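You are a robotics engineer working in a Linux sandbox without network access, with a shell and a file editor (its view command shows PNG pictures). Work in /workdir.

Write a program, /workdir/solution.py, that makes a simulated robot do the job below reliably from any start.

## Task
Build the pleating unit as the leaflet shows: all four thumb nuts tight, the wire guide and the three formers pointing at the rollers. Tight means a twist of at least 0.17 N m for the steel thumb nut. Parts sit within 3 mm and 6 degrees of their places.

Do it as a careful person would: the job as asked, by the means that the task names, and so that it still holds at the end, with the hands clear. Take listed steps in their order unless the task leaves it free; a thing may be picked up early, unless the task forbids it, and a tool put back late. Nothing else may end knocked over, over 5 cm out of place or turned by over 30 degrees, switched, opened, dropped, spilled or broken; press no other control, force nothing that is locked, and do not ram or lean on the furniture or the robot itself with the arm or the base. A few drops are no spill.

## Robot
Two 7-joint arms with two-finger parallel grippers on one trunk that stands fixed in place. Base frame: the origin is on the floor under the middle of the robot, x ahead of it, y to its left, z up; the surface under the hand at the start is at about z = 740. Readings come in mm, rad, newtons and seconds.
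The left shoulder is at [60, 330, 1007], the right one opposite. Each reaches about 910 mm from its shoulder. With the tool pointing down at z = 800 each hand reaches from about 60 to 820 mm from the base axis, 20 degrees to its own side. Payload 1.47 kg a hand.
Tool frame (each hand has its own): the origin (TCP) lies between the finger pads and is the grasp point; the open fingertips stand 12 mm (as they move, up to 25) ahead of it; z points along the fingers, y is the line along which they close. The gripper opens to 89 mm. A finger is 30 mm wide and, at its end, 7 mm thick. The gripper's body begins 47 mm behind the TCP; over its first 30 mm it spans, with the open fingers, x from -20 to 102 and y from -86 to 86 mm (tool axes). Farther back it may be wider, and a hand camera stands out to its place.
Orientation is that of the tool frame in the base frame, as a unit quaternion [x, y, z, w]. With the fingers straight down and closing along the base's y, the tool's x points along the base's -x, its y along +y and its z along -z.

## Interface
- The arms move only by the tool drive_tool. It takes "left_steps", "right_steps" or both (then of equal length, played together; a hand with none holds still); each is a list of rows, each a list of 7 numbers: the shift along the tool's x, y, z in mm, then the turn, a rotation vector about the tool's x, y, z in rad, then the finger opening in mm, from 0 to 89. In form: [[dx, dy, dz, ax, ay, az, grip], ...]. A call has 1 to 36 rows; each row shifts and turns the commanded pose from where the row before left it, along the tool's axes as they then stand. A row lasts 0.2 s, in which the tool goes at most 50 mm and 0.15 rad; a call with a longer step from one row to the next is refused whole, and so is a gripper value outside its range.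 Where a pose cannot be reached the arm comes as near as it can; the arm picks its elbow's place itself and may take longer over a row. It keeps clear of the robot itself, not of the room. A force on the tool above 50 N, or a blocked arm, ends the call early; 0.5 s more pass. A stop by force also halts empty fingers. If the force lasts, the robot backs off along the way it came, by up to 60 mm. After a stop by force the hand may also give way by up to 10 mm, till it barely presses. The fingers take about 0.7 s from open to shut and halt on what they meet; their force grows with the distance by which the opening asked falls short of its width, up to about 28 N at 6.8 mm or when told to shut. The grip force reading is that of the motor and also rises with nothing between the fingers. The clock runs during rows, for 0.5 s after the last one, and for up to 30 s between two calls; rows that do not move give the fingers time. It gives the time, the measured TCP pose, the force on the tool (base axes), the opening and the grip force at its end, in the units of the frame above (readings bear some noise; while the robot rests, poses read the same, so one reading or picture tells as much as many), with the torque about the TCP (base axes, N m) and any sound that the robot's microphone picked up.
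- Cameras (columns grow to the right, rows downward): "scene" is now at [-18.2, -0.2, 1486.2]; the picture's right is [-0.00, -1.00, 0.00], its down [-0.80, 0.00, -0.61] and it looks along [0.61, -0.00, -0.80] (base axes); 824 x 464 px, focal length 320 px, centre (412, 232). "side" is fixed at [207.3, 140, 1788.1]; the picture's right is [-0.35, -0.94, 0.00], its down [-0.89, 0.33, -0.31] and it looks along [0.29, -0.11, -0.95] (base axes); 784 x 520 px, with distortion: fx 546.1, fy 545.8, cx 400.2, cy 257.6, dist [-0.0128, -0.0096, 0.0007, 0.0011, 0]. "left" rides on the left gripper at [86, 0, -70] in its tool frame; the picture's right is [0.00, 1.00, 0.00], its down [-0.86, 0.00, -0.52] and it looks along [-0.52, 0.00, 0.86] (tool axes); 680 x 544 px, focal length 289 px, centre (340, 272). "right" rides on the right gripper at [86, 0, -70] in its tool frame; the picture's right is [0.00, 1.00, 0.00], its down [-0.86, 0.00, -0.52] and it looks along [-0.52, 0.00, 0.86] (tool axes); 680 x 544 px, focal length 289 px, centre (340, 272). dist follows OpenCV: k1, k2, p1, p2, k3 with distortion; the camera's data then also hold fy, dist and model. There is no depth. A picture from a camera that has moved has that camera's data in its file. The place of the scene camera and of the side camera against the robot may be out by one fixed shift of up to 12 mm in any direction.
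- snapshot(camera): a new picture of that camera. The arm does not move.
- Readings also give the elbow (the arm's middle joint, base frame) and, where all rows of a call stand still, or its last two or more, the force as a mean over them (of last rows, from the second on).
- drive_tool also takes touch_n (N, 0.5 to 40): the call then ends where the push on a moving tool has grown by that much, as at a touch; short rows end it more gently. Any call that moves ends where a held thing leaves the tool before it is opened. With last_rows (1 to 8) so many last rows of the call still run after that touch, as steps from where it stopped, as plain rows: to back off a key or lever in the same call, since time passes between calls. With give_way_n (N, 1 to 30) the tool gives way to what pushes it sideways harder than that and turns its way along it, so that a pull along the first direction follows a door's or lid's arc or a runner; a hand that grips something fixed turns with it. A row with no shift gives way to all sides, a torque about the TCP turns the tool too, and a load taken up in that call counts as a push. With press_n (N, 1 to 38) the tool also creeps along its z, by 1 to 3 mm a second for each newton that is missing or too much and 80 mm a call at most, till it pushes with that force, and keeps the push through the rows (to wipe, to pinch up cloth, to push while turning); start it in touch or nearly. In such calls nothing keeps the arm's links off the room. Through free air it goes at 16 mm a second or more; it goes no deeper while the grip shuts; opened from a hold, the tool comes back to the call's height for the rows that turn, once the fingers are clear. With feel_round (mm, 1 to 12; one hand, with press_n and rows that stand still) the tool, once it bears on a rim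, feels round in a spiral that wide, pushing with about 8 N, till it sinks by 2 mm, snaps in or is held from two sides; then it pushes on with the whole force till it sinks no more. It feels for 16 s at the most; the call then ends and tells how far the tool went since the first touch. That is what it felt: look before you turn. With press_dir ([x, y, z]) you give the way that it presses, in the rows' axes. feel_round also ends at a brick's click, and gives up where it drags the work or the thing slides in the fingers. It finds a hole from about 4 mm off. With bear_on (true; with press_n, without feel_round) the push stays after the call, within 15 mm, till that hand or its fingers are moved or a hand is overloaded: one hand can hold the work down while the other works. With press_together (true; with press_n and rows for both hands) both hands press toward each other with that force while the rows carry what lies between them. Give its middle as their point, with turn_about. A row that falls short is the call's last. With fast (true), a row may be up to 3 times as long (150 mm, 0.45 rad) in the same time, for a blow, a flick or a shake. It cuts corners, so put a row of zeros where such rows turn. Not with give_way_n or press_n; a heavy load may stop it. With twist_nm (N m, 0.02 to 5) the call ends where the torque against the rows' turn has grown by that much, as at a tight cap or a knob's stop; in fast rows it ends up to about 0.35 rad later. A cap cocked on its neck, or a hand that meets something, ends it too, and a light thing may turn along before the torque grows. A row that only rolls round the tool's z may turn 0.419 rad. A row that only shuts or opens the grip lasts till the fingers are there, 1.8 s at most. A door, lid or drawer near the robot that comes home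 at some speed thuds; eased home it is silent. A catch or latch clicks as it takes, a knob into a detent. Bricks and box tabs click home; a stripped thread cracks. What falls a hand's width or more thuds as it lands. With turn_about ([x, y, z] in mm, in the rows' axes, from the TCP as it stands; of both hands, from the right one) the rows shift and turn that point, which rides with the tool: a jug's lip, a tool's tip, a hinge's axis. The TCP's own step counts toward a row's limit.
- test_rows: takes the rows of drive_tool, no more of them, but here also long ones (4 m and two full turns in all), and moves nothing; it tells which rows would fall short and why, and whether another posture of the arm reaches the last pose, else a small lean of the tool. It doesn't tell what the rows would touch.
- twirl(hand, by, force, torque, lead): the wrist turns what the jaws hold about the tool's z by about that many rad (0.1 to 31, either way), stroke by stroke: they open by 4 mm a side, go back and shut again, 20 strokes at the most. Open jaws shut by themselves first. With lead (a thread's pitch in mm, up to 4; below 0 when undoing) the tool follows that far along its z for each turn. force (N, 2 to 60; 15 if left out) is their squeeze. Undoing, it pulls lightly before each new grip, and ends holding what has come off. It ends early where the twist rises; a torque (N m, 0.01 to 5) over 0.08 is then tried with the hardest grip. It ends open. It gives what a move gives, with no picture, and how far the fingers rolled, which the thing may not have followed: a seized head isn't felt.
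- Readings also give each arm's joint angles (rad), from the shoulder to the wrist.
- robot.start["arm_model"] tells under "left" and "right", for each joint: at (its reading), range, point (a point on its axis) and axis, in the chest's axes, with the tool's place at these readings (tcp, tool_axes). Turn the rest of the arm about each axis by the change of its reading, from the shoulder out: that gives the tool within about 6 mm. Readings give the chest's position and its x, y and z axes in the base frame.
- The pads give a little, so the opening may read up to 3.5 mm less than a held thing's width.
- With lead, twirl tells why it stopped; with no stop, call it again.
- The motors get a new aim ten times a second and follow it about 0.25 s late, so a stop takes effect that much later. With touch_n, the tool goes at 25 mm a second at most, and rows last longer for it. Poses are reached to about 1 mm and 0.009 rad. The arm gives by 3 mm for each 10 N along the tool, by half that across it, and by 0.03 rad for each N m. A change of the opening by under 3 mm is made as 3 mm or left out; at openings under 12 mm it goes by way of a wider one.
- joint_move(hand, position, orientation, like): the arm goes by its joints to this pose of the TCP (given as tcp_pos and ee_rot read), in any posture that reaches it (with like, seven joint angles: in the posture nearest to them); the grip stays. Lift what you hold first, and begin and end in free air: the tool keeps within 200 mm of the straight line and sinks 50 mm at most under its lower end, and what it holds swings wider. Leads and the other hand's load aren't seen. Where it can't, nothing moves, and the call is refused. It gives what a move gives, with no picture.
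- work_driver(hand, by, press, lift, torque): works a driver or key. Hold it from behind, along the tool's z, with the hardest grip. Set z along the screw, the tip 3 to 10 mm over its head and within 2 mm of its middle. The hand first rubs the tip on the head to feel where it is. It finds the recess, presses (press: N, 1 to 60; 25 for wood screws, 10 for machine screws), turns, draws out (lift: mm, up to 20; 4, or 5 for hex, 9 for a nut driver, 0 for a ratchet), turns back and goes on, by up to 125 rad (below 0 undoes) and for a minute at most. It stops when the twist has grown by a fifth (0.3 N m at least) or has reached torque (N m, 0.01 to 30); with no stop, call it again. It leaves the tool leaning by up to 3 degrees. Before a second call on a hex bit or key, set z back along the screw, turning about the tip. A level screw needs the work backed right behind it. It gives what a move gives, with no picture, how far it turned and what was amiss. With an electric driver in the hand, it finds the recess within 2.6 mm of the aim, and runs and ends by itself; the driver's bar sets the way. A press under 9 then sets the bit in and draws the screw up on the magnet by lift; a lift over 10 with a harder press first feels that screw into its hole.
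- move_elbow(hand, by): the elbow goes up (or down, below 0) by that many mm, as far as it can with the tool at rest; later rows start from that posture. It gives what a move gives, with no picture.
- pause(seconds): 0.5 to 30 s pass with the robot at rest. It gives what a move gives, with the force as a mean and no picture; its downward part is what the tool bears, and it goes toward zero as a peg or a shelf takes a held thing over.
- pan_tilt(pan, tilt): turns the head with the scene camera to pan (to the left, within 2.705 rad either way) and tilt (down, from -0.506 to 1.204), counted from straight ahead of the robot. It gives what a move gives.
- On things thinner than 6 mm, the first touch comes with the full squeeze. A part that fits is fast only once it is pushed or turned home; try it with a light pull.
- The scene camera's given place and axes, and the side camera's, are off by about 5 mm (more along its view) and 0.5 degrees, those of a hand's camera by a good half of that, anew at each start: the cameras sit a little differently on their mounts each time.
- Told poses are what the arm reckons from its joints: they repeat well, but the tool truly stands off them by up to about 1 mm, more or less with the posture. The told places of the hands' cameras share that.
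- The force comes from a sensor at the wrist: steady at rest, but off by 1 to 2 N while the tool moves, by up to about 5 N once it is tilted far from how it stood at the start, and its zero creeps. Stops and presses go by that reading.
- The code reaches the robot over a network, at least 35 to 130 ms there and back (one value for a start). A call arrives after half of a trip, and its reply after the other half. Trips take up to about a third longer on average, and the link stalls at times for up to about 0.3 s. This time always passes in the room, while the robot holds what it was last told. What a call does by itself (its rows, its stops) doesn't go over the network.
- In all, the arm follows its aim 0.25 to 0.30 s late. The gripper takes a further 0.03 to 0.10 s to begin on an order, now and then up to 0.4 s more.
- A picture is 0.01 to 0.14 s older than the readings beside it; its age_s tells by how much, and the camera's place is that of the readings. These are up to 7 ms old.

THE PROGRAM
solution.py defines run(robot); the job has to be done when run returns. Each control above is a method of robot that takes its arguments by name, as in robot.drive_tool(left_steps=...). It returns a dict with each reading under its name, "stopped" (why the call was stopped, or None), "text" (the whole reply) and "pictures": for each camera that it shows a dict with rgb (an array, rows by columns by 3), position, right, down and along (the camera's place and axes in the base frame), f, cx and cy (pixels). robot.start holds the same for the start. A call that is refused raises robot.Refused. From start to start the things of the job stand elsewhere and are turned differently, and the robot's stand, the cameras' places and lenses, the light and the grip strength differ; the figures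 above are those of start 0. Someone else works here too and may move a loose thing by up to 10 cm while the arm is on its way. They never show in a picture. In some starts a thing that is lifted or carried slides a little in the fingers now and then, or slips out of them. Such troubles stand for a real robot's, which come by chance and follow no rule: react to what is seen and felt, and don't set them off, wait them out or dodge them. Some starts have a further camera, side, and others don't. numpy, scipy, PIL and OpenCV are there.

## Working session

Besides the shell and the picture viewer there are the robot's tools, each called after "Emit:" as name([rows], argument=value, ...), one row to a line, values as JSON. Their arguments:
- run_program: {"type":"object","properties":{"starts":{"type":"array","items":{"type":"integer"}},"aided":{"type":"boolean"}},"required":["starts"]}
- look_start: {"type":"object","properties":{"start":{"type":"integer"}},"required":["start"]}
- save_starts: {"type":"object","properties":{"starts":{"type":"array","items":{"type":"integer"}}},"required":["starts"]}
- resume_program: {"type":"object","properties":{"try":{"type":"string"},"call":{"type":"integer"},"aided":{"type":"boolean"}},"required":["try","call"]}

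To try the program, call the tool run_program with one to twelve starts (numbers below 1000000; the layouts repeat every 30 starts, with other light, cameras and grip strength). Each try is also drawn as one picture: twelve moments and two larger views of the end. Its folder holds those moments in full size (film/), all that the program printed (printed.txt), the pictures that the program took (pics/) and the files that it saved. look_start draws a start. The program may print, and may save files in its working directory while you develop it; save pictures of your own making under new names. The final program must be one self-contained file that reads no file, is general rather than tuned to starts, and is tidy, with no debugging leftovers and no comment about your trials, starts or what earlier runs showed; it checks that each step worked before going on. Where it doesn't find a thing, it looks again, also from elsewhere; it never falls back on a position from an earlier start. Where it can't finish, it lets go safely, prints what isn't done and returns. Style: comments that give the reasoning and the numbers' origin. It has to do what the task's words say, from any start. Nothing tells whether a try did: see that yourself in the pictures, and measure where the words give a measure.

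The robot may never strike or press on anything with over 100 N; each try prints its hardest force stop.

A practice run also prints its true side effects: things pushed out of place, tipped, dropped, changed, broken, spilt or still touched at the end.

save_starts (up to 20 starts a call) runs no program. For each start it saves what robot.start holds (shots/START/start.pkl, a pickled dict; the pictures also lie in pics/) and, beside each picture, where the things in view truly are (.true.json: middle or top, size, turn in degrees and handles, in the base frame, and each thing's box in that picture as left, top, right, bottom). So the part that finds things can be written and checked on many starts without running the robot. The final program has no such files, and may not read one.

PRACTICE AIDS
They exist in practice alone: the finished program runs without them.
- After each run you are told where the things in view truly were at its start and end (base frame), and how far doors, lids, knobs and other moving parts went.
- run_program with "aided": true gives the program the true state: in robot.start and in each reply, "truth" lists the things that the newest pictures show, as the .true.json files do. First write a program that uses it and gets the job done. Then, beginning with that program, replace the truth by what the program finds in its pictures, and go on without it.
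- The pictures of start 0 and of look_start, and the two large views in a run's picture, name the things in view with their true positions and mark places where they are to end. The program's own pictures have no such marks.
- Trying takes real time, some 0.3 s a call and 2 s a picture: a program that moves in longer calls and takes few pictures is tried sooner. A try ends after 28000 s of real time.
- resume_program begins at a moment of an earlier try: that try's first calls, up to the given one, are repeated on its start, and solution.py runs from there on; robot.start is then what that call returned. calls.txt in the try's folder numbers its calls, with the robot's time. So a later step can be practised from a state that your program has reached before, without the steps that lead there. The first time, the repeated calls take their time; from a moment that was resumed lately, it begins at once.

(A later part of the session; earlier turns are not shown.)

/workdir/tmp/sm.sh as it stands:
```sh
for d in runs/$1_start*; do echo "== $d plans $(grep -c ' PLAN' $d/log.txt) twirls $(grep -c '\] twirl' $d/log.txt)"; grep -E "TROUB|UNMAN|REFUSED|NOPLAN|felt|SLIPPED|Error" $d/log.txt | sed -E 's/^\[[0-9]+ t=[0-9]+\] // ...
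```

```bash
cd /workdir; bash tmp/sm.sh 024; cat > tmp/nl.sh <<'E'
awk '/PLAN thumb/{f=1} f' runs/$1/log.txt | grep -E "PLAN|TROUB|DEVDROP|UNMAN|\] seat|STOP|gripped" | sed -E 's/np.float64//g; s/array//g; s/([0-9]\.[0-9]{2})[0-9]+/\1/g; s/thumb nut/nut/g' | cut -c1-175 | sed -n "$2"
E
echo == 106; bash tmp/nl.sh 024_start106 1,32p; echo == 123;  bash tmp/nl.sh 024_start123 1,200p | grep -A14 DEVDROP | tail -n 40 | head -n 30
```

```text
== runs/024_start100 plans 37 twirls 0
      6 TROUBLE the thumb nut slipped out of the fingers
      3 TROUBLE dev drop
      1 TROUBLE the left hand can't get down to the thumb nut
      1 TROUBLE the gold saddle slipped out of the fingers
== runs/024_start106 plans 26 twirls 0
     54 NOPLAN 
      6 TROUBLE dev drop
      1 TROUBLE the fingers did not close properly on the gold saddle
== runs/024_start121 plans 46 twirls 0
      6 TROUBLE dev drop
      2 TROUBLE the gold saddle slipped out of the fingers
      1 TROUBLE the thumb nut slipped out of the fingers
== runs/024_start123 plans 34 twirls 0
     49 NOPLAN 
      5 TROUBLE dev drop
      1 TROUBLE the thumb nut slipped out of the fingers
      1 TROUBLE the fingers met something on their way to the thumb nut
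      1 TROUBLE the blue saddle slipped out of the fingers
      1 TROUBLE the bare roller slipped out of the fingers
      1 SLIPPED 
== runs/024_start128 plans 33 twirls 0
      4 TROUBLE dev drop
      1 TROUBLE the fingers did not close properly on the blue saddle
== runs/024_start131 plans 26 twirls 0
      3 NOPLAN 
      2 TROUBLE dev drop
== runs/024_start137 plans 20 twirls 0
      1 TROUBLE the green former slipped out of the fingers
      1 SLIPPED 
== runs/024_start142 plans 27 twirls 0
      2 TROUBLE dev drop
      1 TROUBLE the base plate is not where it was
      1    felt #  #]
== 106
[292 t=476] PLAN nut [ 508. -115.  747.] turns 0.0 q 0.88 left w 24.0 open 42.0 lean 0.0 G [ 0.   0.  21.1] cost 0.37 -> near left nut drop 0
[302 t=495] gripped nut 24.1 24.0 [ 1.07 -0.07 -0.8 ] [0.4, -0.1, 0.5]
[306 t=500] DEVDROP [608.3  64.9 906. ] [([424.0, -25.0, 747.0], -168.0, 0), ([512.0, 47.0, 747.0], -68.0, 0), ([566.0, -259.0, 747.0], -70.0, 0), ([567.0, -349.0, 747.0], -61
[306 t=500] TROUBLE dev drop
[312 t=506] PLAN nut [425. -24. 747.] turns 0.0 q 0.83 left w 24.0 open 42.0 lean 0.0 G [ 0.   0.  21.1] cost 0.38 -> near left nut drop 0
[320 t=518] gripped nut 23.5 24.0 [ 0.36 -0.15 -0.4 ] [0.5, -0.4, 0.5]
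[334 t=536] seat near left nut [ 0.4  -0.03  8.92] 8.97 0.96 | est-true [0.92 0.65 0.72] yaw -127.0 tilt 0
[334 t=536] PLAN nut [ 569. -350.  747.] turns 0.0 q 0.92 right w 24.0 open 42.0 lean 0.0 G [ 0.   0.  21.1] cost 0.38 -> near right nut drop 0
[344 t=553] gripped nut 24.1 24.0 [ 0.47 -0.24 -0.1 ] [-0.1, -0.4, 0.1]
[348 t=558] DEVDROP [ 644.4 -115.3  905. ] [([662.0, 162.0, 839.0], -127.0, 0), ([512.0, 47.0, 747.0], -68.0, 0), ([566.0, -259.0, 747.0], -70.0, 0), ([520.0, -313.0, 752.0], 
[348 t=558] TROUBLE dev drop
[396 t=633] PLAN nut [510.  42. 747.] turns 0.0 q 0.74 left w 24.0 open 42.0 lean 0.0 G [ 0.   0.  21.1] cost 0.38 -> far left nut drop 0
[406 t=648] gripped nut 23.5 24.0 [ 0.64 -0.27  0.2 ] [0.5, -0.1, 0.4]
[410 t=653] DEVDROP [542.9  64.8 905.1] []
[410 t=653] TROUBLE dev drop
[446 t=702] PLAN nut [ 567. -258.  747.] turns 0.0 q 0.9 right w 24.0 open 42.0 lean 0.0 G [ 0.   0.  21.1] cost 0.38 -> near right nut drop 0
[454 t=721] gripped nut 23.2 24.0 [0.04 0.61 0.1 ] [0.2, -0.1, 0.4]
[458 t=725] DEVDROP [ 577.1 -239.   905.1] []
[458 t=725] TROUBLE dev drop
[504 t=788] PLAN nut [261.  43. 747.] turns 2.0 q 0.97 right w 24.0 open 42.0 lean 67.5 G [  0.    12.75 -19.52] cost 6.54 -> [523. -11. 771.] drop 6.01
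[514 t=813] gripped nut 23.5 24.0 [ 0.23 -0.12 -0.18] [0.1, -0.1, 0.1]
[568 t=894] PLAN nut [515. -30. 752.] turns 1.0 q 0.86 right w 24.0 open 31.0 lean 67.5 G [  0.   -15.16  20.31] cost 5.11 -> [518. -15. 771.] drop 3.42
[613 t=960] PLAN nut [513. -30. 752.] turns 1.0 q 0.83 right w 24.0 open 31.0 lean 67.5 G [  0.   -18.86  18.78] cost 5.7 -> [518. -11. 771.] drop 4.95
[621 t=978] gripped nut 23.5 24.0 [ 0.73 -0.03  0.6 ] [-0.3, -0.6, 0.1]
[676 t=1069] PLAN nut [518. -30. 747.] turns 0.0 q 0.84 right w 24.0 open 42.0 lean 0.0 G [ 0.   0.  21.1] cost 0.38 -> near right nut drop 0
[684 t=1080] gripped nut 23.2 24.0 [ 0.09 -0.54 -0.4 ] [0.5, -0.9, -0.1]
[688 t=1084] DEVDROP [543.5 -35.1 904.9] [([662.0, 162.0, 839.0], -127.0, 0), ([543.0, -36.0, 747.0], 117.0, 0), ([-971.0, -335.0, 12.0], 49.0, 90), ([-3543.0, -1544.0, 12.0],
[688 t=1084] TROUBLE dev drop
[734 t=1140] PLAN nut [544. -35. 747.] turns 0.0 q 0.95 right w 24.0 open 42.0 lean 0.0 G [ 0.   0.  21.1] cost 0.37 -> near right nut drop 0
[744 t=1155] gripped nut 24.1 24.0 [-0.48  0.5   0.6 ] [0.3, -0.9, -0.3]
[748 t=1160] DEVDROP [603.4 -48.6 904.6] [([662.0, 162.0, 839.0], -127.0, 0), ([484.0, 218.0, 752.0], 73.0, 90), ([-971.0, -335.0, 12.0], 49.0, 90), ([-3543.0, -1544.0, 12.0],
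[748 t=1160] TROUBLE dev drop
== 123
[396 t=616] gripped nut 23.2 24.0 [ 0.2 -0.5 -0.1] [0.0, 0.1, 0.2]
[411 t=634] seat near left nut [0.01 0.12 7.8 ] 7.86 0.96 | est-true [ 0.61 -0.3  -0.4 ] yaw -163.0 tilt 0
[411 t=634] PLAN nut [480. -92. 747.] turns 2.0 q 0.91 left w 24.0 open 42.0 lean 67.5 G [  0.   -12.75 -19.52] cost 6.44 -> [430.  35. 771.] drop 6.01
[419 t=661] gripped nut 23.2 24.0 [ 0.98 -0.51  0.31] [0.2, 0.9, 0.4]
[432 t=681] PLAN nut [443.  54. 752.] turns 1.0 q 0.77 right w 24.0 open 42.0 lean 52.5 G [  0.   -18.99  15.25] cost 4.21 -> [449.  36. 771.] drop 8.6
[437 t=697] PLAN nut [442.  54. 752.] turns 1.0 q 0.78 left w 24.0 open 42.0 lean 0.0 G [  0.  -16.1   2. ] cost 0.71 -> [441.  50. 768.] drop 0
[442 t=728] PLAN nut [442.  51. 752.] turns 1.0 q 0.92 left w 24.0 open 42.0 lean 52.5 G [  0.   -18.99  15.25] cost 4.43 -> [431.  36. 771.] drop 8.6
[450 t=750] gripped nut 24.0 24.0 [ 0.39  0.2  -0.17] [1.3, 0.0, 3.1]
[463 t=768] PLAN nut [441.  49. 747.] turns 0.0 q 0.83 right w 24.0 open 42.0 lean 0.0 G [ 0.   0.  21.1] cost 0.37 -> far right nut drop 0
[473 t=785] gripped nut 23.2 24.0 [-0.13 -0.03  0.1 ] [0.2, -0.2, -0.1]
[476 t=788] STOP drive_tool stopped in row 5 (right hand): the held thing left the tool; the commanded pose is now the measured one
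[476 t=788] TROUBLE the nut slipped out of the fingers
--
[494 t=812] DEVDROP [598.2  49.9 901.1] [([484.0, 5.0, 747.0], -90.0, 180), ([612.0, 38.0, 839.0], -79.0, 0), ([611.0, 262.0, 839.0], -163.0, 0), ([528.0, 117.0, 761.0], 162.0
[494 t=812] TROUBLE dev drop
[500 t=817] PLAN nut [529. 117. 760.] turns 0.0 q 0.87 right w 24.0 open 42.0 lean 0.0 G [ 0.   0.  23.1] cost 0.72 -> far right nut drop 0
[508 t=830] gripped nut 23.6 24.0 [-0.19  0.31  0.9 ] [0.6, -0.4, -0.6]
[512 t=834] DEVDROP [561.4  96.9 901.5] [([484.0, 5.0, 747.0], -90.0, 180), ([612.0, 38.0, 839.0], -79.0, 0), ([611.0, 262.0, 839.0], -163.0, 0), ([608.0, 186.0, 761.0], -179.
[512 t=834] TROUBLE dev drop
[518 t=841] PLAN nut [485.   5. 747.] turns 2.0 q 0.91 right w 24.0 open 42.0 lean 67.5 G [  0.   -12.75 -19.52] cost 6.45 -> [465.  47. 771.] drop 6.01
[526 t=872] gripped nut 23.6 24.0 [ 0.04 -0.01  0.13] [-0.8, -4.3, -1.1]
[539 t=892] PLAN nut [464.  27. 752.] turns 1.0 q 0.82 right w 24.0 open 42.0 lean 67.5 G [  0.   -15.16  20.31] cost 5.13 -> [478. 144. 771.] drop 3.42
[547 t=922] gripped nut 23.2 24.0 [-0.27 -0.13  0.3 ] [-1.7, -3.6, -1.8]
[560 t=943] PLAN nut [465. 152. 747.] turns 0.0 q 0.92 right w 24.0 open 42.0 lean 0.0 G [ 0.   0.  21.1] cost 0.38 -> far right nut drop 0
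[568 t=965] gripped nut 24.0 24.0 [-0.27  0.06 -0.3 ] [0.6, -1.0, -0.7]
[572 t=970] DEVDROP [599.6  74.2 905.3] [([583.0, 90.0, 761.0], -71.0, 0), ([612.0, 38.0, 839.0], -79.0, 0), ([611.0, 262.0, 839.0], -163.0, 0), ([608.0, 186.0, 761.0], -179.0
[572 t=970] TROUBLE dev drop
[578 t=977] PLAN nut [583.  90. 760.] turns 0.0 q 0.98 left w 24.0 open 35.0 lean 0.0 G [ 0.   0.  21.1] cost 0.81 -> far left nut drop 0
[587 t=994] TROUBLE the fingers met something on their way to the nut
[590 t=996] PLAN nut [582.  89. 760.] turns 0.0 q 0.99 right w 24.0 open 42.0 lean 0.0 G [ 0.   0.  23.1] cost 0.82 -> far right nut drop 0
```

```bash
cd /workdir && ls && wc -l src/*.py && cat src/g_job.py
```

```text
dev
pics
runs
shots
solution.py
src
start0
tmp
    98 src/a_head.py
   249 src/b_shapes.py
   314 src/c_view.py
   327 src/d_world.py
   240 src/e_hand.py
   334 src/f_plan.py
   549 src/g_job.py
  2111 total
# ---------------------------------------------------------------- the job

THREAD_PITCH = 1.25          # M8
THREAD_LENGTH = 8.5          # a nut slides down its stud till this far over its seat
TIGHT = 0.17                 # N m, from the task
TWIST = TIGHT + 0.09         # the wrist's reading is noisy, so a nut gets up to 0.06 less than is asked


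class Job:
    def __init__(self, robot):
        self.robot = robot
        state = {k: v for k, v in robot.start.items() if k != "pictures"}
        self.hands = [Hand(robot, side, state) for side in SIDES]
        self.world = self.planner = None
        self.steps = build_order()       # the seats still empty, step by step
        self.stuck = 0                   # how often no grip was found
        self.round = cycle(self.lookouts())
        self.sides = cycle(np.pi * np.array([0.5, 1.0, 1.5, 0.75, 1.25, 0.3]))

    # ---- getting about

    def park(self, hand):
        """Out of the other hand's way, on its own side."""
        if not hand.parked:
            # With the elbow this low, rows could swing the forearm onto the table.
            by_joints = self.world is None or hand.read("elbow")[2] < TABLE + 260
            if not by_joints:
                self.travel(hand, hand.home, alone=True)
            if by_joints or hand.wound_up:
                hand.unwind()
            hand.parked = True

    def clear_way(self, hand, route, margin):
        """Whether hand and load keep that far from everything, checked every 8 mm: less than a nut is wide."""
        obstacles = self.world.obstacles()
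        boxes = hand_boxes(np.eye(4), hand.read("opening"))
        boxes += hand.held.kind.shape.boxes(hand.hold) if hand.held else hand_boxes(np.eye(4), hand.grip)
        for A, B in zip([hand.aim] + route, route):
            count = int(max(distance(A, B) / 8, angle(A, B) / 0.07)) + 1
            for T in (between(A, B, (i + 1) / count) for i in range(count)):
                if hand.spare_reach(T) < 1 or clearance([(T @ P, half) for P, half in boxes], obstacles) < margin:
                    return False
        return True

    def travel(self, hand, goal, alone=False, rest=1):
        """From one pose in the air to another: straight, or by way of places nearer the shoulder."""
        for other in self.hands:
            if other is not hand and not alone:
                self.park(other)

        def inward(T, up):
            return at_height(hand.drawn_in(T, 560), max(T[2, 3], TRAVEL + up))

        for unwound in (False, True):
            start = hand.aim
            high = [at_height(T, max(T[2, 3], TRAVEL)) for T in (start, goal)]
            ways = [[], high[:1], high[1:], high, [high[0], inward(start, 0), inward(goal, 0), high[1]],
                    [inward(start, 20), inward(goal, 20)], [inward(start, 90), inward(goal, 90)]]
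            # A short cut needs room, as the arm lags and cuts corners at speed. The last way is over everything.
            for way, margin in zip(ways, (20, 20, 20, 2, 2, 10, -np.inf)):
                route = hand.route(way + [goal])
                if (self.world is None or self.clear_way(hand, route, margin)) and hand.manages(route):
                    return hand.go(*way, goal, rest=rest)
            dbg("UNMANAGED", hand.side, goal[:3, 3], unwound, hand.read("joint angles"))  #D
            if not unwound:
                hand.unwind()
        raise Trouble(f"the {hand.side} hand finds no way")

    def go_look(self, hand, T, rest=1):
        hand.grip = WIDE
        try:
            self.travel(hand, hand.within_reach(T), rest=rest)
        except Trouble:          # a picture from where the hand stopped is of use too
            hand.follow([hand.aim], rest=2)

    def look(self, hand, doubted=None):
        view = hand.snap()
        self.world.read(view, doubted)
        dbg_view(self, hand, view)  #D
        return view

    def lookouts(self):
        """Places to look from, in the order tried. Each view covers about 700 x 400 mm."""
        for x, yaw, rows in ((580, 0.5, (66, 290)), (580, 1.5, (150, 400)), (580, 0.5, (490,)),
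                             (420, 1.0, (100, 380)), (660, 0.25, (120, 400)), (420, 0.5, (-30, 200))):
            for hand in self.hands:
                for y in rows:
                    yield hand, downward((x, hand.sign * y, TABLE + 270), hand.sign * yaw * np.pi)

    # ---- finding things

    def survey(self):
        """Finds the plate, calibrates both cameras on it, and lists the parts. False if that fails."""
        for hand in self.hands:
            self.park(hand)
        views, plate = {hand: [] for hand in self.hands}, None
        for count, (hand, T) in enumerate(self.lookouts(), 1):
            self.go_look(hand, T)
            views[hand].append(hand.snap())
            plate = find_plate(sum(views.values(), []), 0.65) if count >= 4 else None
            if plate is not None:
                break
        else:
            return False
        for hand in reversed(self.hands):
            hand.tint = np.median([v.tint for v in views[hand]], 0)
            inward = unit((hand.shoulder - plate[:3, 3]) * (1, 1, 0))
            for yaw, height in ((0.5, 175), (0.85, 200), (1.15, 170), (1.5, 190)):
                T = downward(plate[:3, 3] + 70 * inward + height * Z, hand.sign * yaw * np.pi)
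                self.go_look(hand, T @ pose((-35, 0, 0)), rest=2)
                views[hand].append(hand.snap())
            mount, hand.plate, miss = calibrate(views[hand], plate)
            dbg("calibrated", hand.side, mount[:3, 3], rotvec(mount) * 1e3, hand.plate[:2, 3], rotvec(hand.plate)[2] * 1e3, miss)  #D
            if miss > 0.5:       # blur and grain leave 0.2 px at most, so the plate was moved meanwhile
                return False
            hand.mount = mount
            for view in views[hand]:
                view.set_mount(mount)
        left, right = (hand.plate for hand in self.hands)
        if distance(left, right) > 5:    # each arm is off by only 1 mm or so
            return False
        plate = between(left, right, 0.5)
        views = sorted(sum(views.values(), []), key=lambda v: -v.eye[2])
        self.world = World(plate, find_leaflet(views, plate))
        for view in views:
            self.world.read(view)
        self.planner = Planner(self.world, self.hands)
        dbg_world(self)  #D
        return True

    def find(self, kind, wanted):
        """Looks round till that many loose parts of the kind are known; after ten looks, one will do."""
        for count in range(2 * len(list(self.lookouts()))):
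            if len(self.world.of_kind(kind)) >= (wanted if count < 10 else 1):
                return self.world.of_kind(kind)
            if count >= 6:       # it should have shown by now, so it may have been knocked over
                self.world.dropped.add(kind)
            hand, T = next(self.round)
            self.go_look(hand, T)
            self.look(hand)
        raise Trouble(f"no {kind.name} is to be seen")

    def inspect(self, part):
        """Looks at a part that there seems to be no grip for, from another side each time."""
        hand = min(self.hands, key=lambda h: np.linalg.norm(part.T[:3, 3] - h.shoulder))
        above = at_height(downward(part.T[:3, 3], hand.sign * next(self.sides)), TRAVEL + 20)
        self.go_look(hand, hand.drawn_in(above, 600))
        self.look(hand, doubted=part)
        self.world.forget(part)

    # ---- taking up and setting down

    def see_again(self, plan):
        """Finds the part afresh from just over it. False if it doesn't lie as the plan has it."""
        hand, kind, planned = plan.hand, plan.part.kind, plan.part.T
        hand.grip = WIDE
        if hand.wound_up:
            dbg("WOUND", hand.side, hand.read("joint angles"), hand.last_joint(hand.tool))  #D
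            self.park(hand)
        self.travel(hand, backed_off(planned @ plan.G))
        view = self.look(hand, doubted=plan.part)
        for part in self.world.of_kind(kind):
            T = nearest_twin(kind, part.T, planned)
            dbg("   again", T[:3, 3] - planned[:3, 3], angle(T, planned), part.quality, part.propped, part.view is view)  #D
            if part.view is view and distance(T, planned) < 15 and angle(T, planned) < 0.2:
                plan.part, part.T = part, T
                if not hand.manages(hand.line(T @ plan.G, 25)):
                    raise Trouble(f"the {hand.side} hand can't get down to the {kind.name}")
                return self.planner.has_room(plan)
        self.world.forget(plan.part)
        self.planner.failed.append((hand, planned @ plan.G))
        return False

    def close_on(self, plan, part):
        """Grips the part, from a pose just short of it, and checks width and picture."""
        hand, tool = plan.hand, part.T @ plan.G
        # Someone may move things meanwhile, so the last stretch is made by touch.
        if hand.follow(hand.line(tool, 5), touch_n=7) and distance(hand.tool, tool) > 2.5:
            raise Trouble(f"the fingers met something on their way to the {part.kind.name}")
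        # The pads centre the part and square it; along them it stays where it lay.
        hand.hold = inv(plan.G)
        hand.hold[[0, 2], 3] = (inv(hand.tool) @ part.T)[[0, 2], 3]
        opening = hand.grip
        hand.set_grip(0)
        dbg("gripped", part.kind.name, hand.read("opening"), plan.grip.width, (inv(tool) @ hand.tool)[:3, 3], hand.read("wrist_force"))  #D
        # The pads give, so the opening may read up to 3.5 mm less than the part's width.
        least = NUT_HEIGHT if part.kind is NUT and not plan.grip.square else plan.grip.width
        closed = least - 4.5 < hand.read("opening") < plan.grip.width + (2 if plan.grip.square else 6)
        if closed and plan.grip.square:
            # Down here a neighbour may hide a small part, which is looked at again in the air.
            # But a roller that was moved along its axis is as wide as ever, and mustn't be lifted by its end.
            closed = self.see_hold(hand, hand.snap(), part.kind, part.propped) or part.kind.family != "roller"
        if not closed:
            hand.set_grip(opening)
            raise Trouble(f"the fingers did not close properly on the {part.kind.name}")
        hand.held = part

    def pick(self, plan):
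        """Goes down along the fingers, grips the part and lifts it clear."""
        hand, tool = plan.hand, plan.part.T @ plan.G
        hand.grip = plan.opening
        hand.follow(hand.line(backed_off(tool), 20), rest=2)
        hand.go(tool @ pose((0, 0, -55)))
        self.close_on(plan, plan.part)
        self.world.forget(plan.part)
        # Straight up at first; on the plate all the way, since the part may have fallen over a stud.
        up, clear = at_height(hand.aim, TRAVEL), shifted(backed_off(tool), 5 * Z)
        if self.world.on_plate(plan.part.T) and hand.reaches(up):
            hand.go(up, rest=0)
        else:
            hand.go(shifted(hand.aim, 20 * Z), clear, rest=0)
        dev_drop(self, plan)  #D

    @staticmethod
    def see_hold(hand, view, kind, slipped):
        """Measures how the part sits between the pads, where it can slide and swivel. False if it isn't seen."""
        pads = pose((0, 0, tip_reach(view.opening) - 6))
        asides, sags, swivels = (0, -2.5, 2.5), (0,), (0,)
        if slipped:
            sags, swivels = (0, 3, 6, -3), (0, -0.1, 0.1, -0.2, 0.2)
        if kind.family == "roller":
            asides, swivels = (0,), 0.35 * np.array(swivels)
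        guesses = [view.tool @ pads @ pose((x, 0, z), a * Y) @ inv(pads) @ hand.hold
                   for x in asides for z in sags for a in swivels]
        before = view.tool @ hand.hold

        def handicap(T):
            # One picture hardly tells a sag from a shift aside, but a part that slides goes down.
            by = T[:3, 3] - before[:3, 3]
            aside = np.linalg.norm(by[:2]) * (kind.family != "roller")
            moved = slipped and (distance(T, before) > 1.2 or angle(T, before) > 0.03)
            return 0.06 * moved + 0.04 * aside + 0.006 * abs(by[2]) + 0.02 * max(by[2], 0) + 0.4 * angle(T, before)

        T, support, right = view.best_fit(kind, guesses, handicap, (1, 0.3, 0.5, 0.002, 0.012, 0.002), view.tool)
        seen = support > 0.65 or support > 0.5 and right > 0.2       # steel may mirror the dark hand
        hold = inv(view.tool) @ T
        dbg("hold", hold[:3, 3] - hand.hold[:3, 3], rotvec(hold @ inv(hand.hold)) * 1e3, support, *dbg_hold(hand, kind, T))  #D
        dbg_fit(view, [(kind.shape, T)])  #D
        if seen:
            hand.hold = hold
        return seen

    @staticmethod
    def let_go(hand, spare):
        hand.held = None
        hand.set_grip(hand.read("opening") + spare)

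    def put_down(self, hand, tool):
        """Lowers the held part by touch till the tool is at that pose, and leaves it there."""
        self.travel(hand, backed_off(tool), rest=0)
        hand.go(shifted(tool, 30 * Z))
        if not hand.creep(-23 * Z, 5):
            hand.creep(-10 * Z, 4, step=1.5)
        self.let_go(hand, 6)
        hand.follow([hand.aim], rest=3)      # between the fingers a round part comes to rest and can't roll off
        self.let_go(hand, 6)
        self.withdraw(hand)

    def withdraw(self, hand):
        """Backs the empty hand off along its fingers, and looks at what it left."""
        hand.follow(hand.line(backed_off(hand.aim), 25))
        hand.set_grip(WIDE)
        return self.look(hand)

    # ---- fitting

    def see_plate(self, plan, view):
        """Notes the plate's pose in this picture, against which the camera's errors mostly cancel. False if unseen."""
        hand = plan.hand

        def fit(T, loose=1, spans=(4, 2, 1.5)):
            hiders = self.world.hiders(T)
            if hand.held:
                hiders.append((hand.held.kind.shape, view.tool @ hand.hold))
            return view.fit(PLATE, T, loose * np.array([1, 1, 0, 0, 0, 0.004]), spans=spans, hiders=hiders)

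        plate, support = fit(hand.plate)
        if support < 0.8:        # it stands loose on the table, so it may have been pushed or moved
            guesses = [T @ pose((x, y, 0)) for T in (hand.plate, find_plate([view], 0.2)) if T is not None
                       for x in (-4, 0, 4) for y in (-4, 0, 4)]
            other = max((fit(fit(T, 10, (14, 8, 5))[0]) for T in guesses), key=lambda f: f[1])
            if other[1] > max(0.72, support + 0.06):
                plate, support = other
        dbg("plate", plate[:2, 3] - hand.plate[:2, 3], (rotvec(plate) - rotvec(hand.plate))[2] * 1e3, support)  #D
        # The arm's own errors make it seem off by up to 1 mm and 0.003 rad; more than that is a true move.
        if support > 0.65 and (distance(plate, hand.plate) > 1.5 or angle(plate, hand.plate) > 0.005):
            move = plate @ inv(hand.plate)
            for thing in (self.world, *self.hands):
                thing.plate = move @ thing.plate
            for part in self.world.fitted:
                part.T = move @ part.T
        seen = support > 0.55    # a grainy picture alone bears out up to 0.45 of any edges
        plan.plate = plate if seen else hand.plate
        return seen

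    def line_up(self, plan):
        """Brings the held part 4 mm over its studs or peg."""
        hand, seat, expected = plan.hand, plan.seat, plan.hand.plate
        over = shifted(expected @ plan.seated @ inv(hand.hold), (seat.entry + 12) * Z)
        if distance(hand.aim, at_height(over, hand.aim[2, 3])) < 8:
            hand.go(at_height(hand.aim, over[2, 3]), over, rest=2)
        else:
            self.travel(hand, over, rest=2)
        view = hand.snap()
        if not self.see_hold(hand, view, seat.kind, slipped=True):
            raise Trouble(f"the {seat.name} is not to be seen between the fingers")
        if not self.see_plate(plan, view) or distance(plan.plate @ seat.T, expected @ seat.T) > 10:
            raise Trouble("the base plate is not where it was")
        goal = shifted(plan.plate @ plan.seated @ inv(hand.hold), (seat.entry + 4) * Z)
        if angle(inv(plan.G), hand.hold) > 0.25 or not hand.reaches(goal):
            raise Trouble(f"the {seat.name} has swivelled too far in the fingers")
        goal = shifted(goal, DEV_OFFSET)  #D
        hand.settle(goal, hand.hold[:3, 3])
        dbg("settled", apply(hand.tool, hand.hold[:3, 3]) - (plan.plate @ plan.seated)[:3, 3], rotvec(hand.tool @ inv(goal)) * 1e3)  #D

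    @staticmethod
    def lower(plan, feel):
        """Lowers the lined-up part onto its studs or peg. False if it is caught on the way."""
        hand, seat, family = plan.hand, plan.seat, plan.seat.kind.family
        end = THREAD_LENGTH if family == "nut" else plan.drop

        def height():
            return (hand.tool @ hand.hold - plan.plate @ plan.seated)[2, 3]

        def down():
            # Slowly past the top of the stud or peg, briskly along it, slowly onto the seat.
            for level, force, step in ((seat.entry - 6, 5, 1), (end + 7, 10, 5), (end if plan.drop else end - 2, 6, 1)):
                if height() > level + 1.5:
                    hand.creep((level - height()) * Z, force, step)
                    dbg("   down to", level, "height", height(), hand.read("wrist_force"), hand.read("torque"))  #D
                if height() > max(level, end) + (5 if family == "saddle" and level <= end else 2.5):
                    return False
            return True

        if down():
            return True
        if not feel or family == "roller":
            return False
        hand.feel_round()
        dbg("   felt", height(), hand.state["text"][-300:])  #D
        return down()

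    @staticmethod
    def tighten(plan, height):
        """Turns a nut, which is that far over its seat, till it is tight. One call makes three turns."""
        hand, tool = plan.hand, plan.plate @ plan.goal
        if SKIP_TWIRL: return True  #D
        for _ in range(6):
            # The tool creeps over the strokes, so it is set on the stud's axis anew for each call.
            over = shifted(tool, max(height, 0.5) * Z)
            hand.grip = plan.grip.width + 12
            hand.follow(hand.route([shifted(over, 8 * Z)]))
            hand.follow(hand.line(over, 4), touch_n=7)
            hand.settle(over, (0, 0, 0))
            # Pads that squeeze with only 20 N slip at about 0.22 N m. Once they have rolled on
            # past the seat, the nut has had all they can give, and a lower mark just confirms it.
            mark = TWIST if height > -1 else TIGHT + 0.05
            stopped = hand.call("twirl", hand=hand.side, by=31, lead=THREAD_PITCH, torque=mark)
            rolled, hand.aim = hand.state["fingers rolled"], hand.tool
            hand.set_grip(hand.grip)
            dbg("twirl", hand.tool[:3, 3] - tool[:3, 3], hand.state["fingers rolled"], hand.state["strokes"], *dbg_hold(hand, NUT, hand.plate @ plan.seated))  #D
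            height -= rolled * THREAD_PITCH / (2 * np.pi)
            slipped = re.search(r"at about ([\d.]+) N m", stopped or "")
            if "torque asked for" in (stopped or "") or slipped and float(slipped[1]) > TIGHT + 0.04:
                return True
        return False

    def look_down(self, plan):
        """A picture from over the seat, in which the plate is measured afresh."""
        hand = plan.hand
        hand.rise()
        self.go_look(hand, at_height(hand.plate @ plan.goal, TRAVEL + 10), rest=3)
        view = hand.snap()
        self.see_plate(plan, view)
        return view

    def see_seat(self, plan):
        """Gives the pose of the part in the seat and how high it rides, or None if it isn't there."""
        view, shape = self.look_down(plan), plan.seat.kind.shape
        target = plan.plate @ plan.seated
        hiders = [(PLATE, plan.plate), *self.world.hiders(plan.plate)]
        guesses = [shifted(target, up * Z) for up in np.arange(0, plan.seat.entry + 3, 3)]
        T, support, right = view.best_fit(plan.seat.kind, guesses, lambda T: 0.01 * min(3, distance(T, target)),
                                          (0.5, 0.5, 2, 0.02, 0.02, 0.02), target, hiders)
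        rise = (shape.corners(T) - shape.corners(target))[:, 2].max()
        dbg("seat", plan.seat.name, T[:3, 3] - target[:3, 3], rise, support, *dbg_hold(plan.hand, plan.seat.kind, T))  #D
        dbg_fit(view, [(shape, T)])  #D
        if SKIP_TWIRL and plan.seat.kind is NUT: rise -= 8.5  #D
        # From above, a roller's height shows poorly. But it can only ride high if it is off along its axis.
        if plan.seat.kind.family == "roller" and rise < 6 and np.linalg.norm((T - target)[:2, 3]) < 1.3:
            rise = 0.0
        return (T, rise) if support > 0.5 and right > 0.2 else None

    def insert(self, plan):
        """Brings the held part into its seat and sees that it is there."""
        hand, seat, tight = plan.hand, plan.seat, False
        for attempt in range(5):
            try:
                if hand.held:
                    self.line_up(plan)
                    if not self.lower(plan, feel=attempt > 0):
                        continue
                    self.let_go(hand, 8)
                    tight = seat.kind is NUT and self.tighten(plan, THREAD_LENGTH)
            except Slipped:
                dbg("SLIPPED", hand.tool[:3, 3])  #D
                if distance(at_height(hand.tool, TABLE), at_height(hand.plate @ plan.goal, TABLE)) > 25:
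                    raise        # else it may have fallen right onto its studs
            seen = self.see_seat(plan)
            if seen is None:
                raise Trouble(f"the {seat.name} is not in its place")
            T, rise = seen       # the task allows 3 mm
            if rise < 2.8 and (tight or seat.kind is not NUT):
                self.world.fitted.append(Part(seat.kind, self.world.plate @ plan.seated))
                return
            if seat.kind is NUT:
                tight = self.tighten(plan, rise)
            else:                # it is caught on something: lift it off and set it in again
                hand.grip = plan.grip.width + 9
                hand.follow(hand.line(shifted(T @ plan.G, max(30, plan.drop) * Z), 20), rest=4)
                self.close_on(plan, Part(seat.kind, shifted(T, plan.drop * Z * (rise < plan.drop)), True))
        raise Trouble(f"the {seat.name} does not go into its place")

    def recover(self, plan):
        """After trouble: puts a held part back where it was taken from, and frees the hand."""
        hand = plan.hand
        for _ in range(3):
            try:
                if hand.held:
                    hand.rise()
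                    self.put_down(hand, plan.part.T @ plan.G)
                else:
                    self.withdraw(hand)
                return
            except Slipped:
                pass
            except Trouble:      # the arm may have worked itself into an awkward posture
                hand.unwind()
        raise Trouble(f"the {hand.side} hand could not be freed")

    def check_plate(self, plan):
        """Makes sure of the plate's place, as the trouble may have pushed it or come of its being moved."""
        hand = plan.hand
        for yaw in (0.5, 1.0, 1.5, 0.75, 1.25):
            self.go_look(hand, downward(self.world.plate[:3, 3] + 270 * Z, hand.sign * yaw * np.pi), rest=2)
            view = hand.snap()
            if self.see_plate(plan, view):
                return self.world.read(view)
        raise Trouble("the base plate is no longer to be found")

    # ---- the whole job

    def choose(self, seats):
        """The next move: a part to a seat, or to a better place on the table. None if there is no grip."""
        kind = seats[0].kind
        parts = self.find(kind, len(seats))
        fallen = [p for p in parts if self.world.on_plate(p.T)]      # there it is in the way
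        for group in filter(None, (fallen, parts)):
            plan = self.planner.direct(group, seats) or self.planner.relay(group, seats)
            if plan:
                return plan
        dbg("NOPLAN", [(p.T[:3, 3].round(), p.kind.turns(p.T), p.propped, p.quality) for p in parts])  #D
        self.stuck += 1
        if self.stuck % 3 == 0:  # looking again hasn't helped, so a neighbour has to make room
            others = [p for p in self.world.loose if p.kind is not kind and distance(p.T, parts[0].T) < 130]
            for other in sorted(others, key=lambda p: distance(p.T, parts[0].T)):
                plan = self.planner.relay([other], [s for step in self.steps for s in step if s.kind is other.kind])
                if plan:
                    return plan
        self.inspect(parts[self.stuck % len(parts)])
        return None

    def work(self, seats):
        """One move toward filling one of the seats. Gives the plan if it did."""
        plan = self.choose(seats)
        if plan is None:
            return None
        dbg_plan(plan)  #D
        try:
            if self.see_again(plan):
                self.pick(plan)
                if plan.seat:
                    self.insert(plan)
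                    return plan
                self.put_down(plan.hand, plan.goal)
        except Trouble as trouble:
            dbg("TROUBLE", trouble)  #D
            self.planner.failed.append((plan.hand, plan.part.T @ plan.G))
            lifted = plan.part not in self.world.loose
            if lifted:           # it may have tumbled
                self.world.dropped.add(plan.part.kind)
            self.recover(plan)
            if lifted:
                self.check_plate(plan)
        return None

    def go_over(self, plan):
        """Tries a fitted nut once more: noise may have stopped it early, or its neighbour have eased it."""
        for _ in range(3):
            try:
                self.look_down(plan)
                if self.tighten(plan, 0):
                    return plan.hand.rise()
            except Trouble:
                self.recover(plan)
        print(f"The {plan.seat.name} may not be tight.")

    def build(self):
        """Works through the leaflet's steps; a step is done when all its parts are seen in place."""
        if not any(self.survey() for _ in range(3)):
            raise Trouble("the base plate was not found")
        if STOP_AFTER_SURVEY: return  #D
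        for seats in self.steps:
            if DEV_ONLY and seats[0].kind.family not in DEV_ONLY: continue  #D
            done = []
            # A tumbled part takes up to three moves and as many looks, and it may fall again and again.
            for _ in range(30 + 10 * len(seats)):
                plan = self.work(seats)
                if plan:
                    seats.remove(plan.seat)
                    done.append(plan)
                if not seats:
                    break
            else:
                raise Trouble(f"the {seats[0].name} could not be fitted")
            for plan in done:
                if plan.seat.kind is NUT:
                    self.go_over(plan)

    def leave(self):
        """Sets down what is still held and takes both hands away from the work."""
        for hand in self.hands:
            try:
                if hand.held:
                    self.put_down(hand, hand.held.T @ inv(hand.hold))
                self.park(hand)
            except Trouble as trouble:
                print(f"The {hand.side} hand could not be taken clear: {trouble}.")


def run(robot):
    job = Job(robot)
    try:
        job.build()
    except Exception as trouble:     # whatever stops the job, it is reported and the hands let go
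        dbg(traceback.format_exc())  #D
        missing = [seat.name for seats in job.steps for seat in seats]
        print(f"Not finished: {trouble}. Not fitted: {', '.join(missing)}.")
    job.leave()
```

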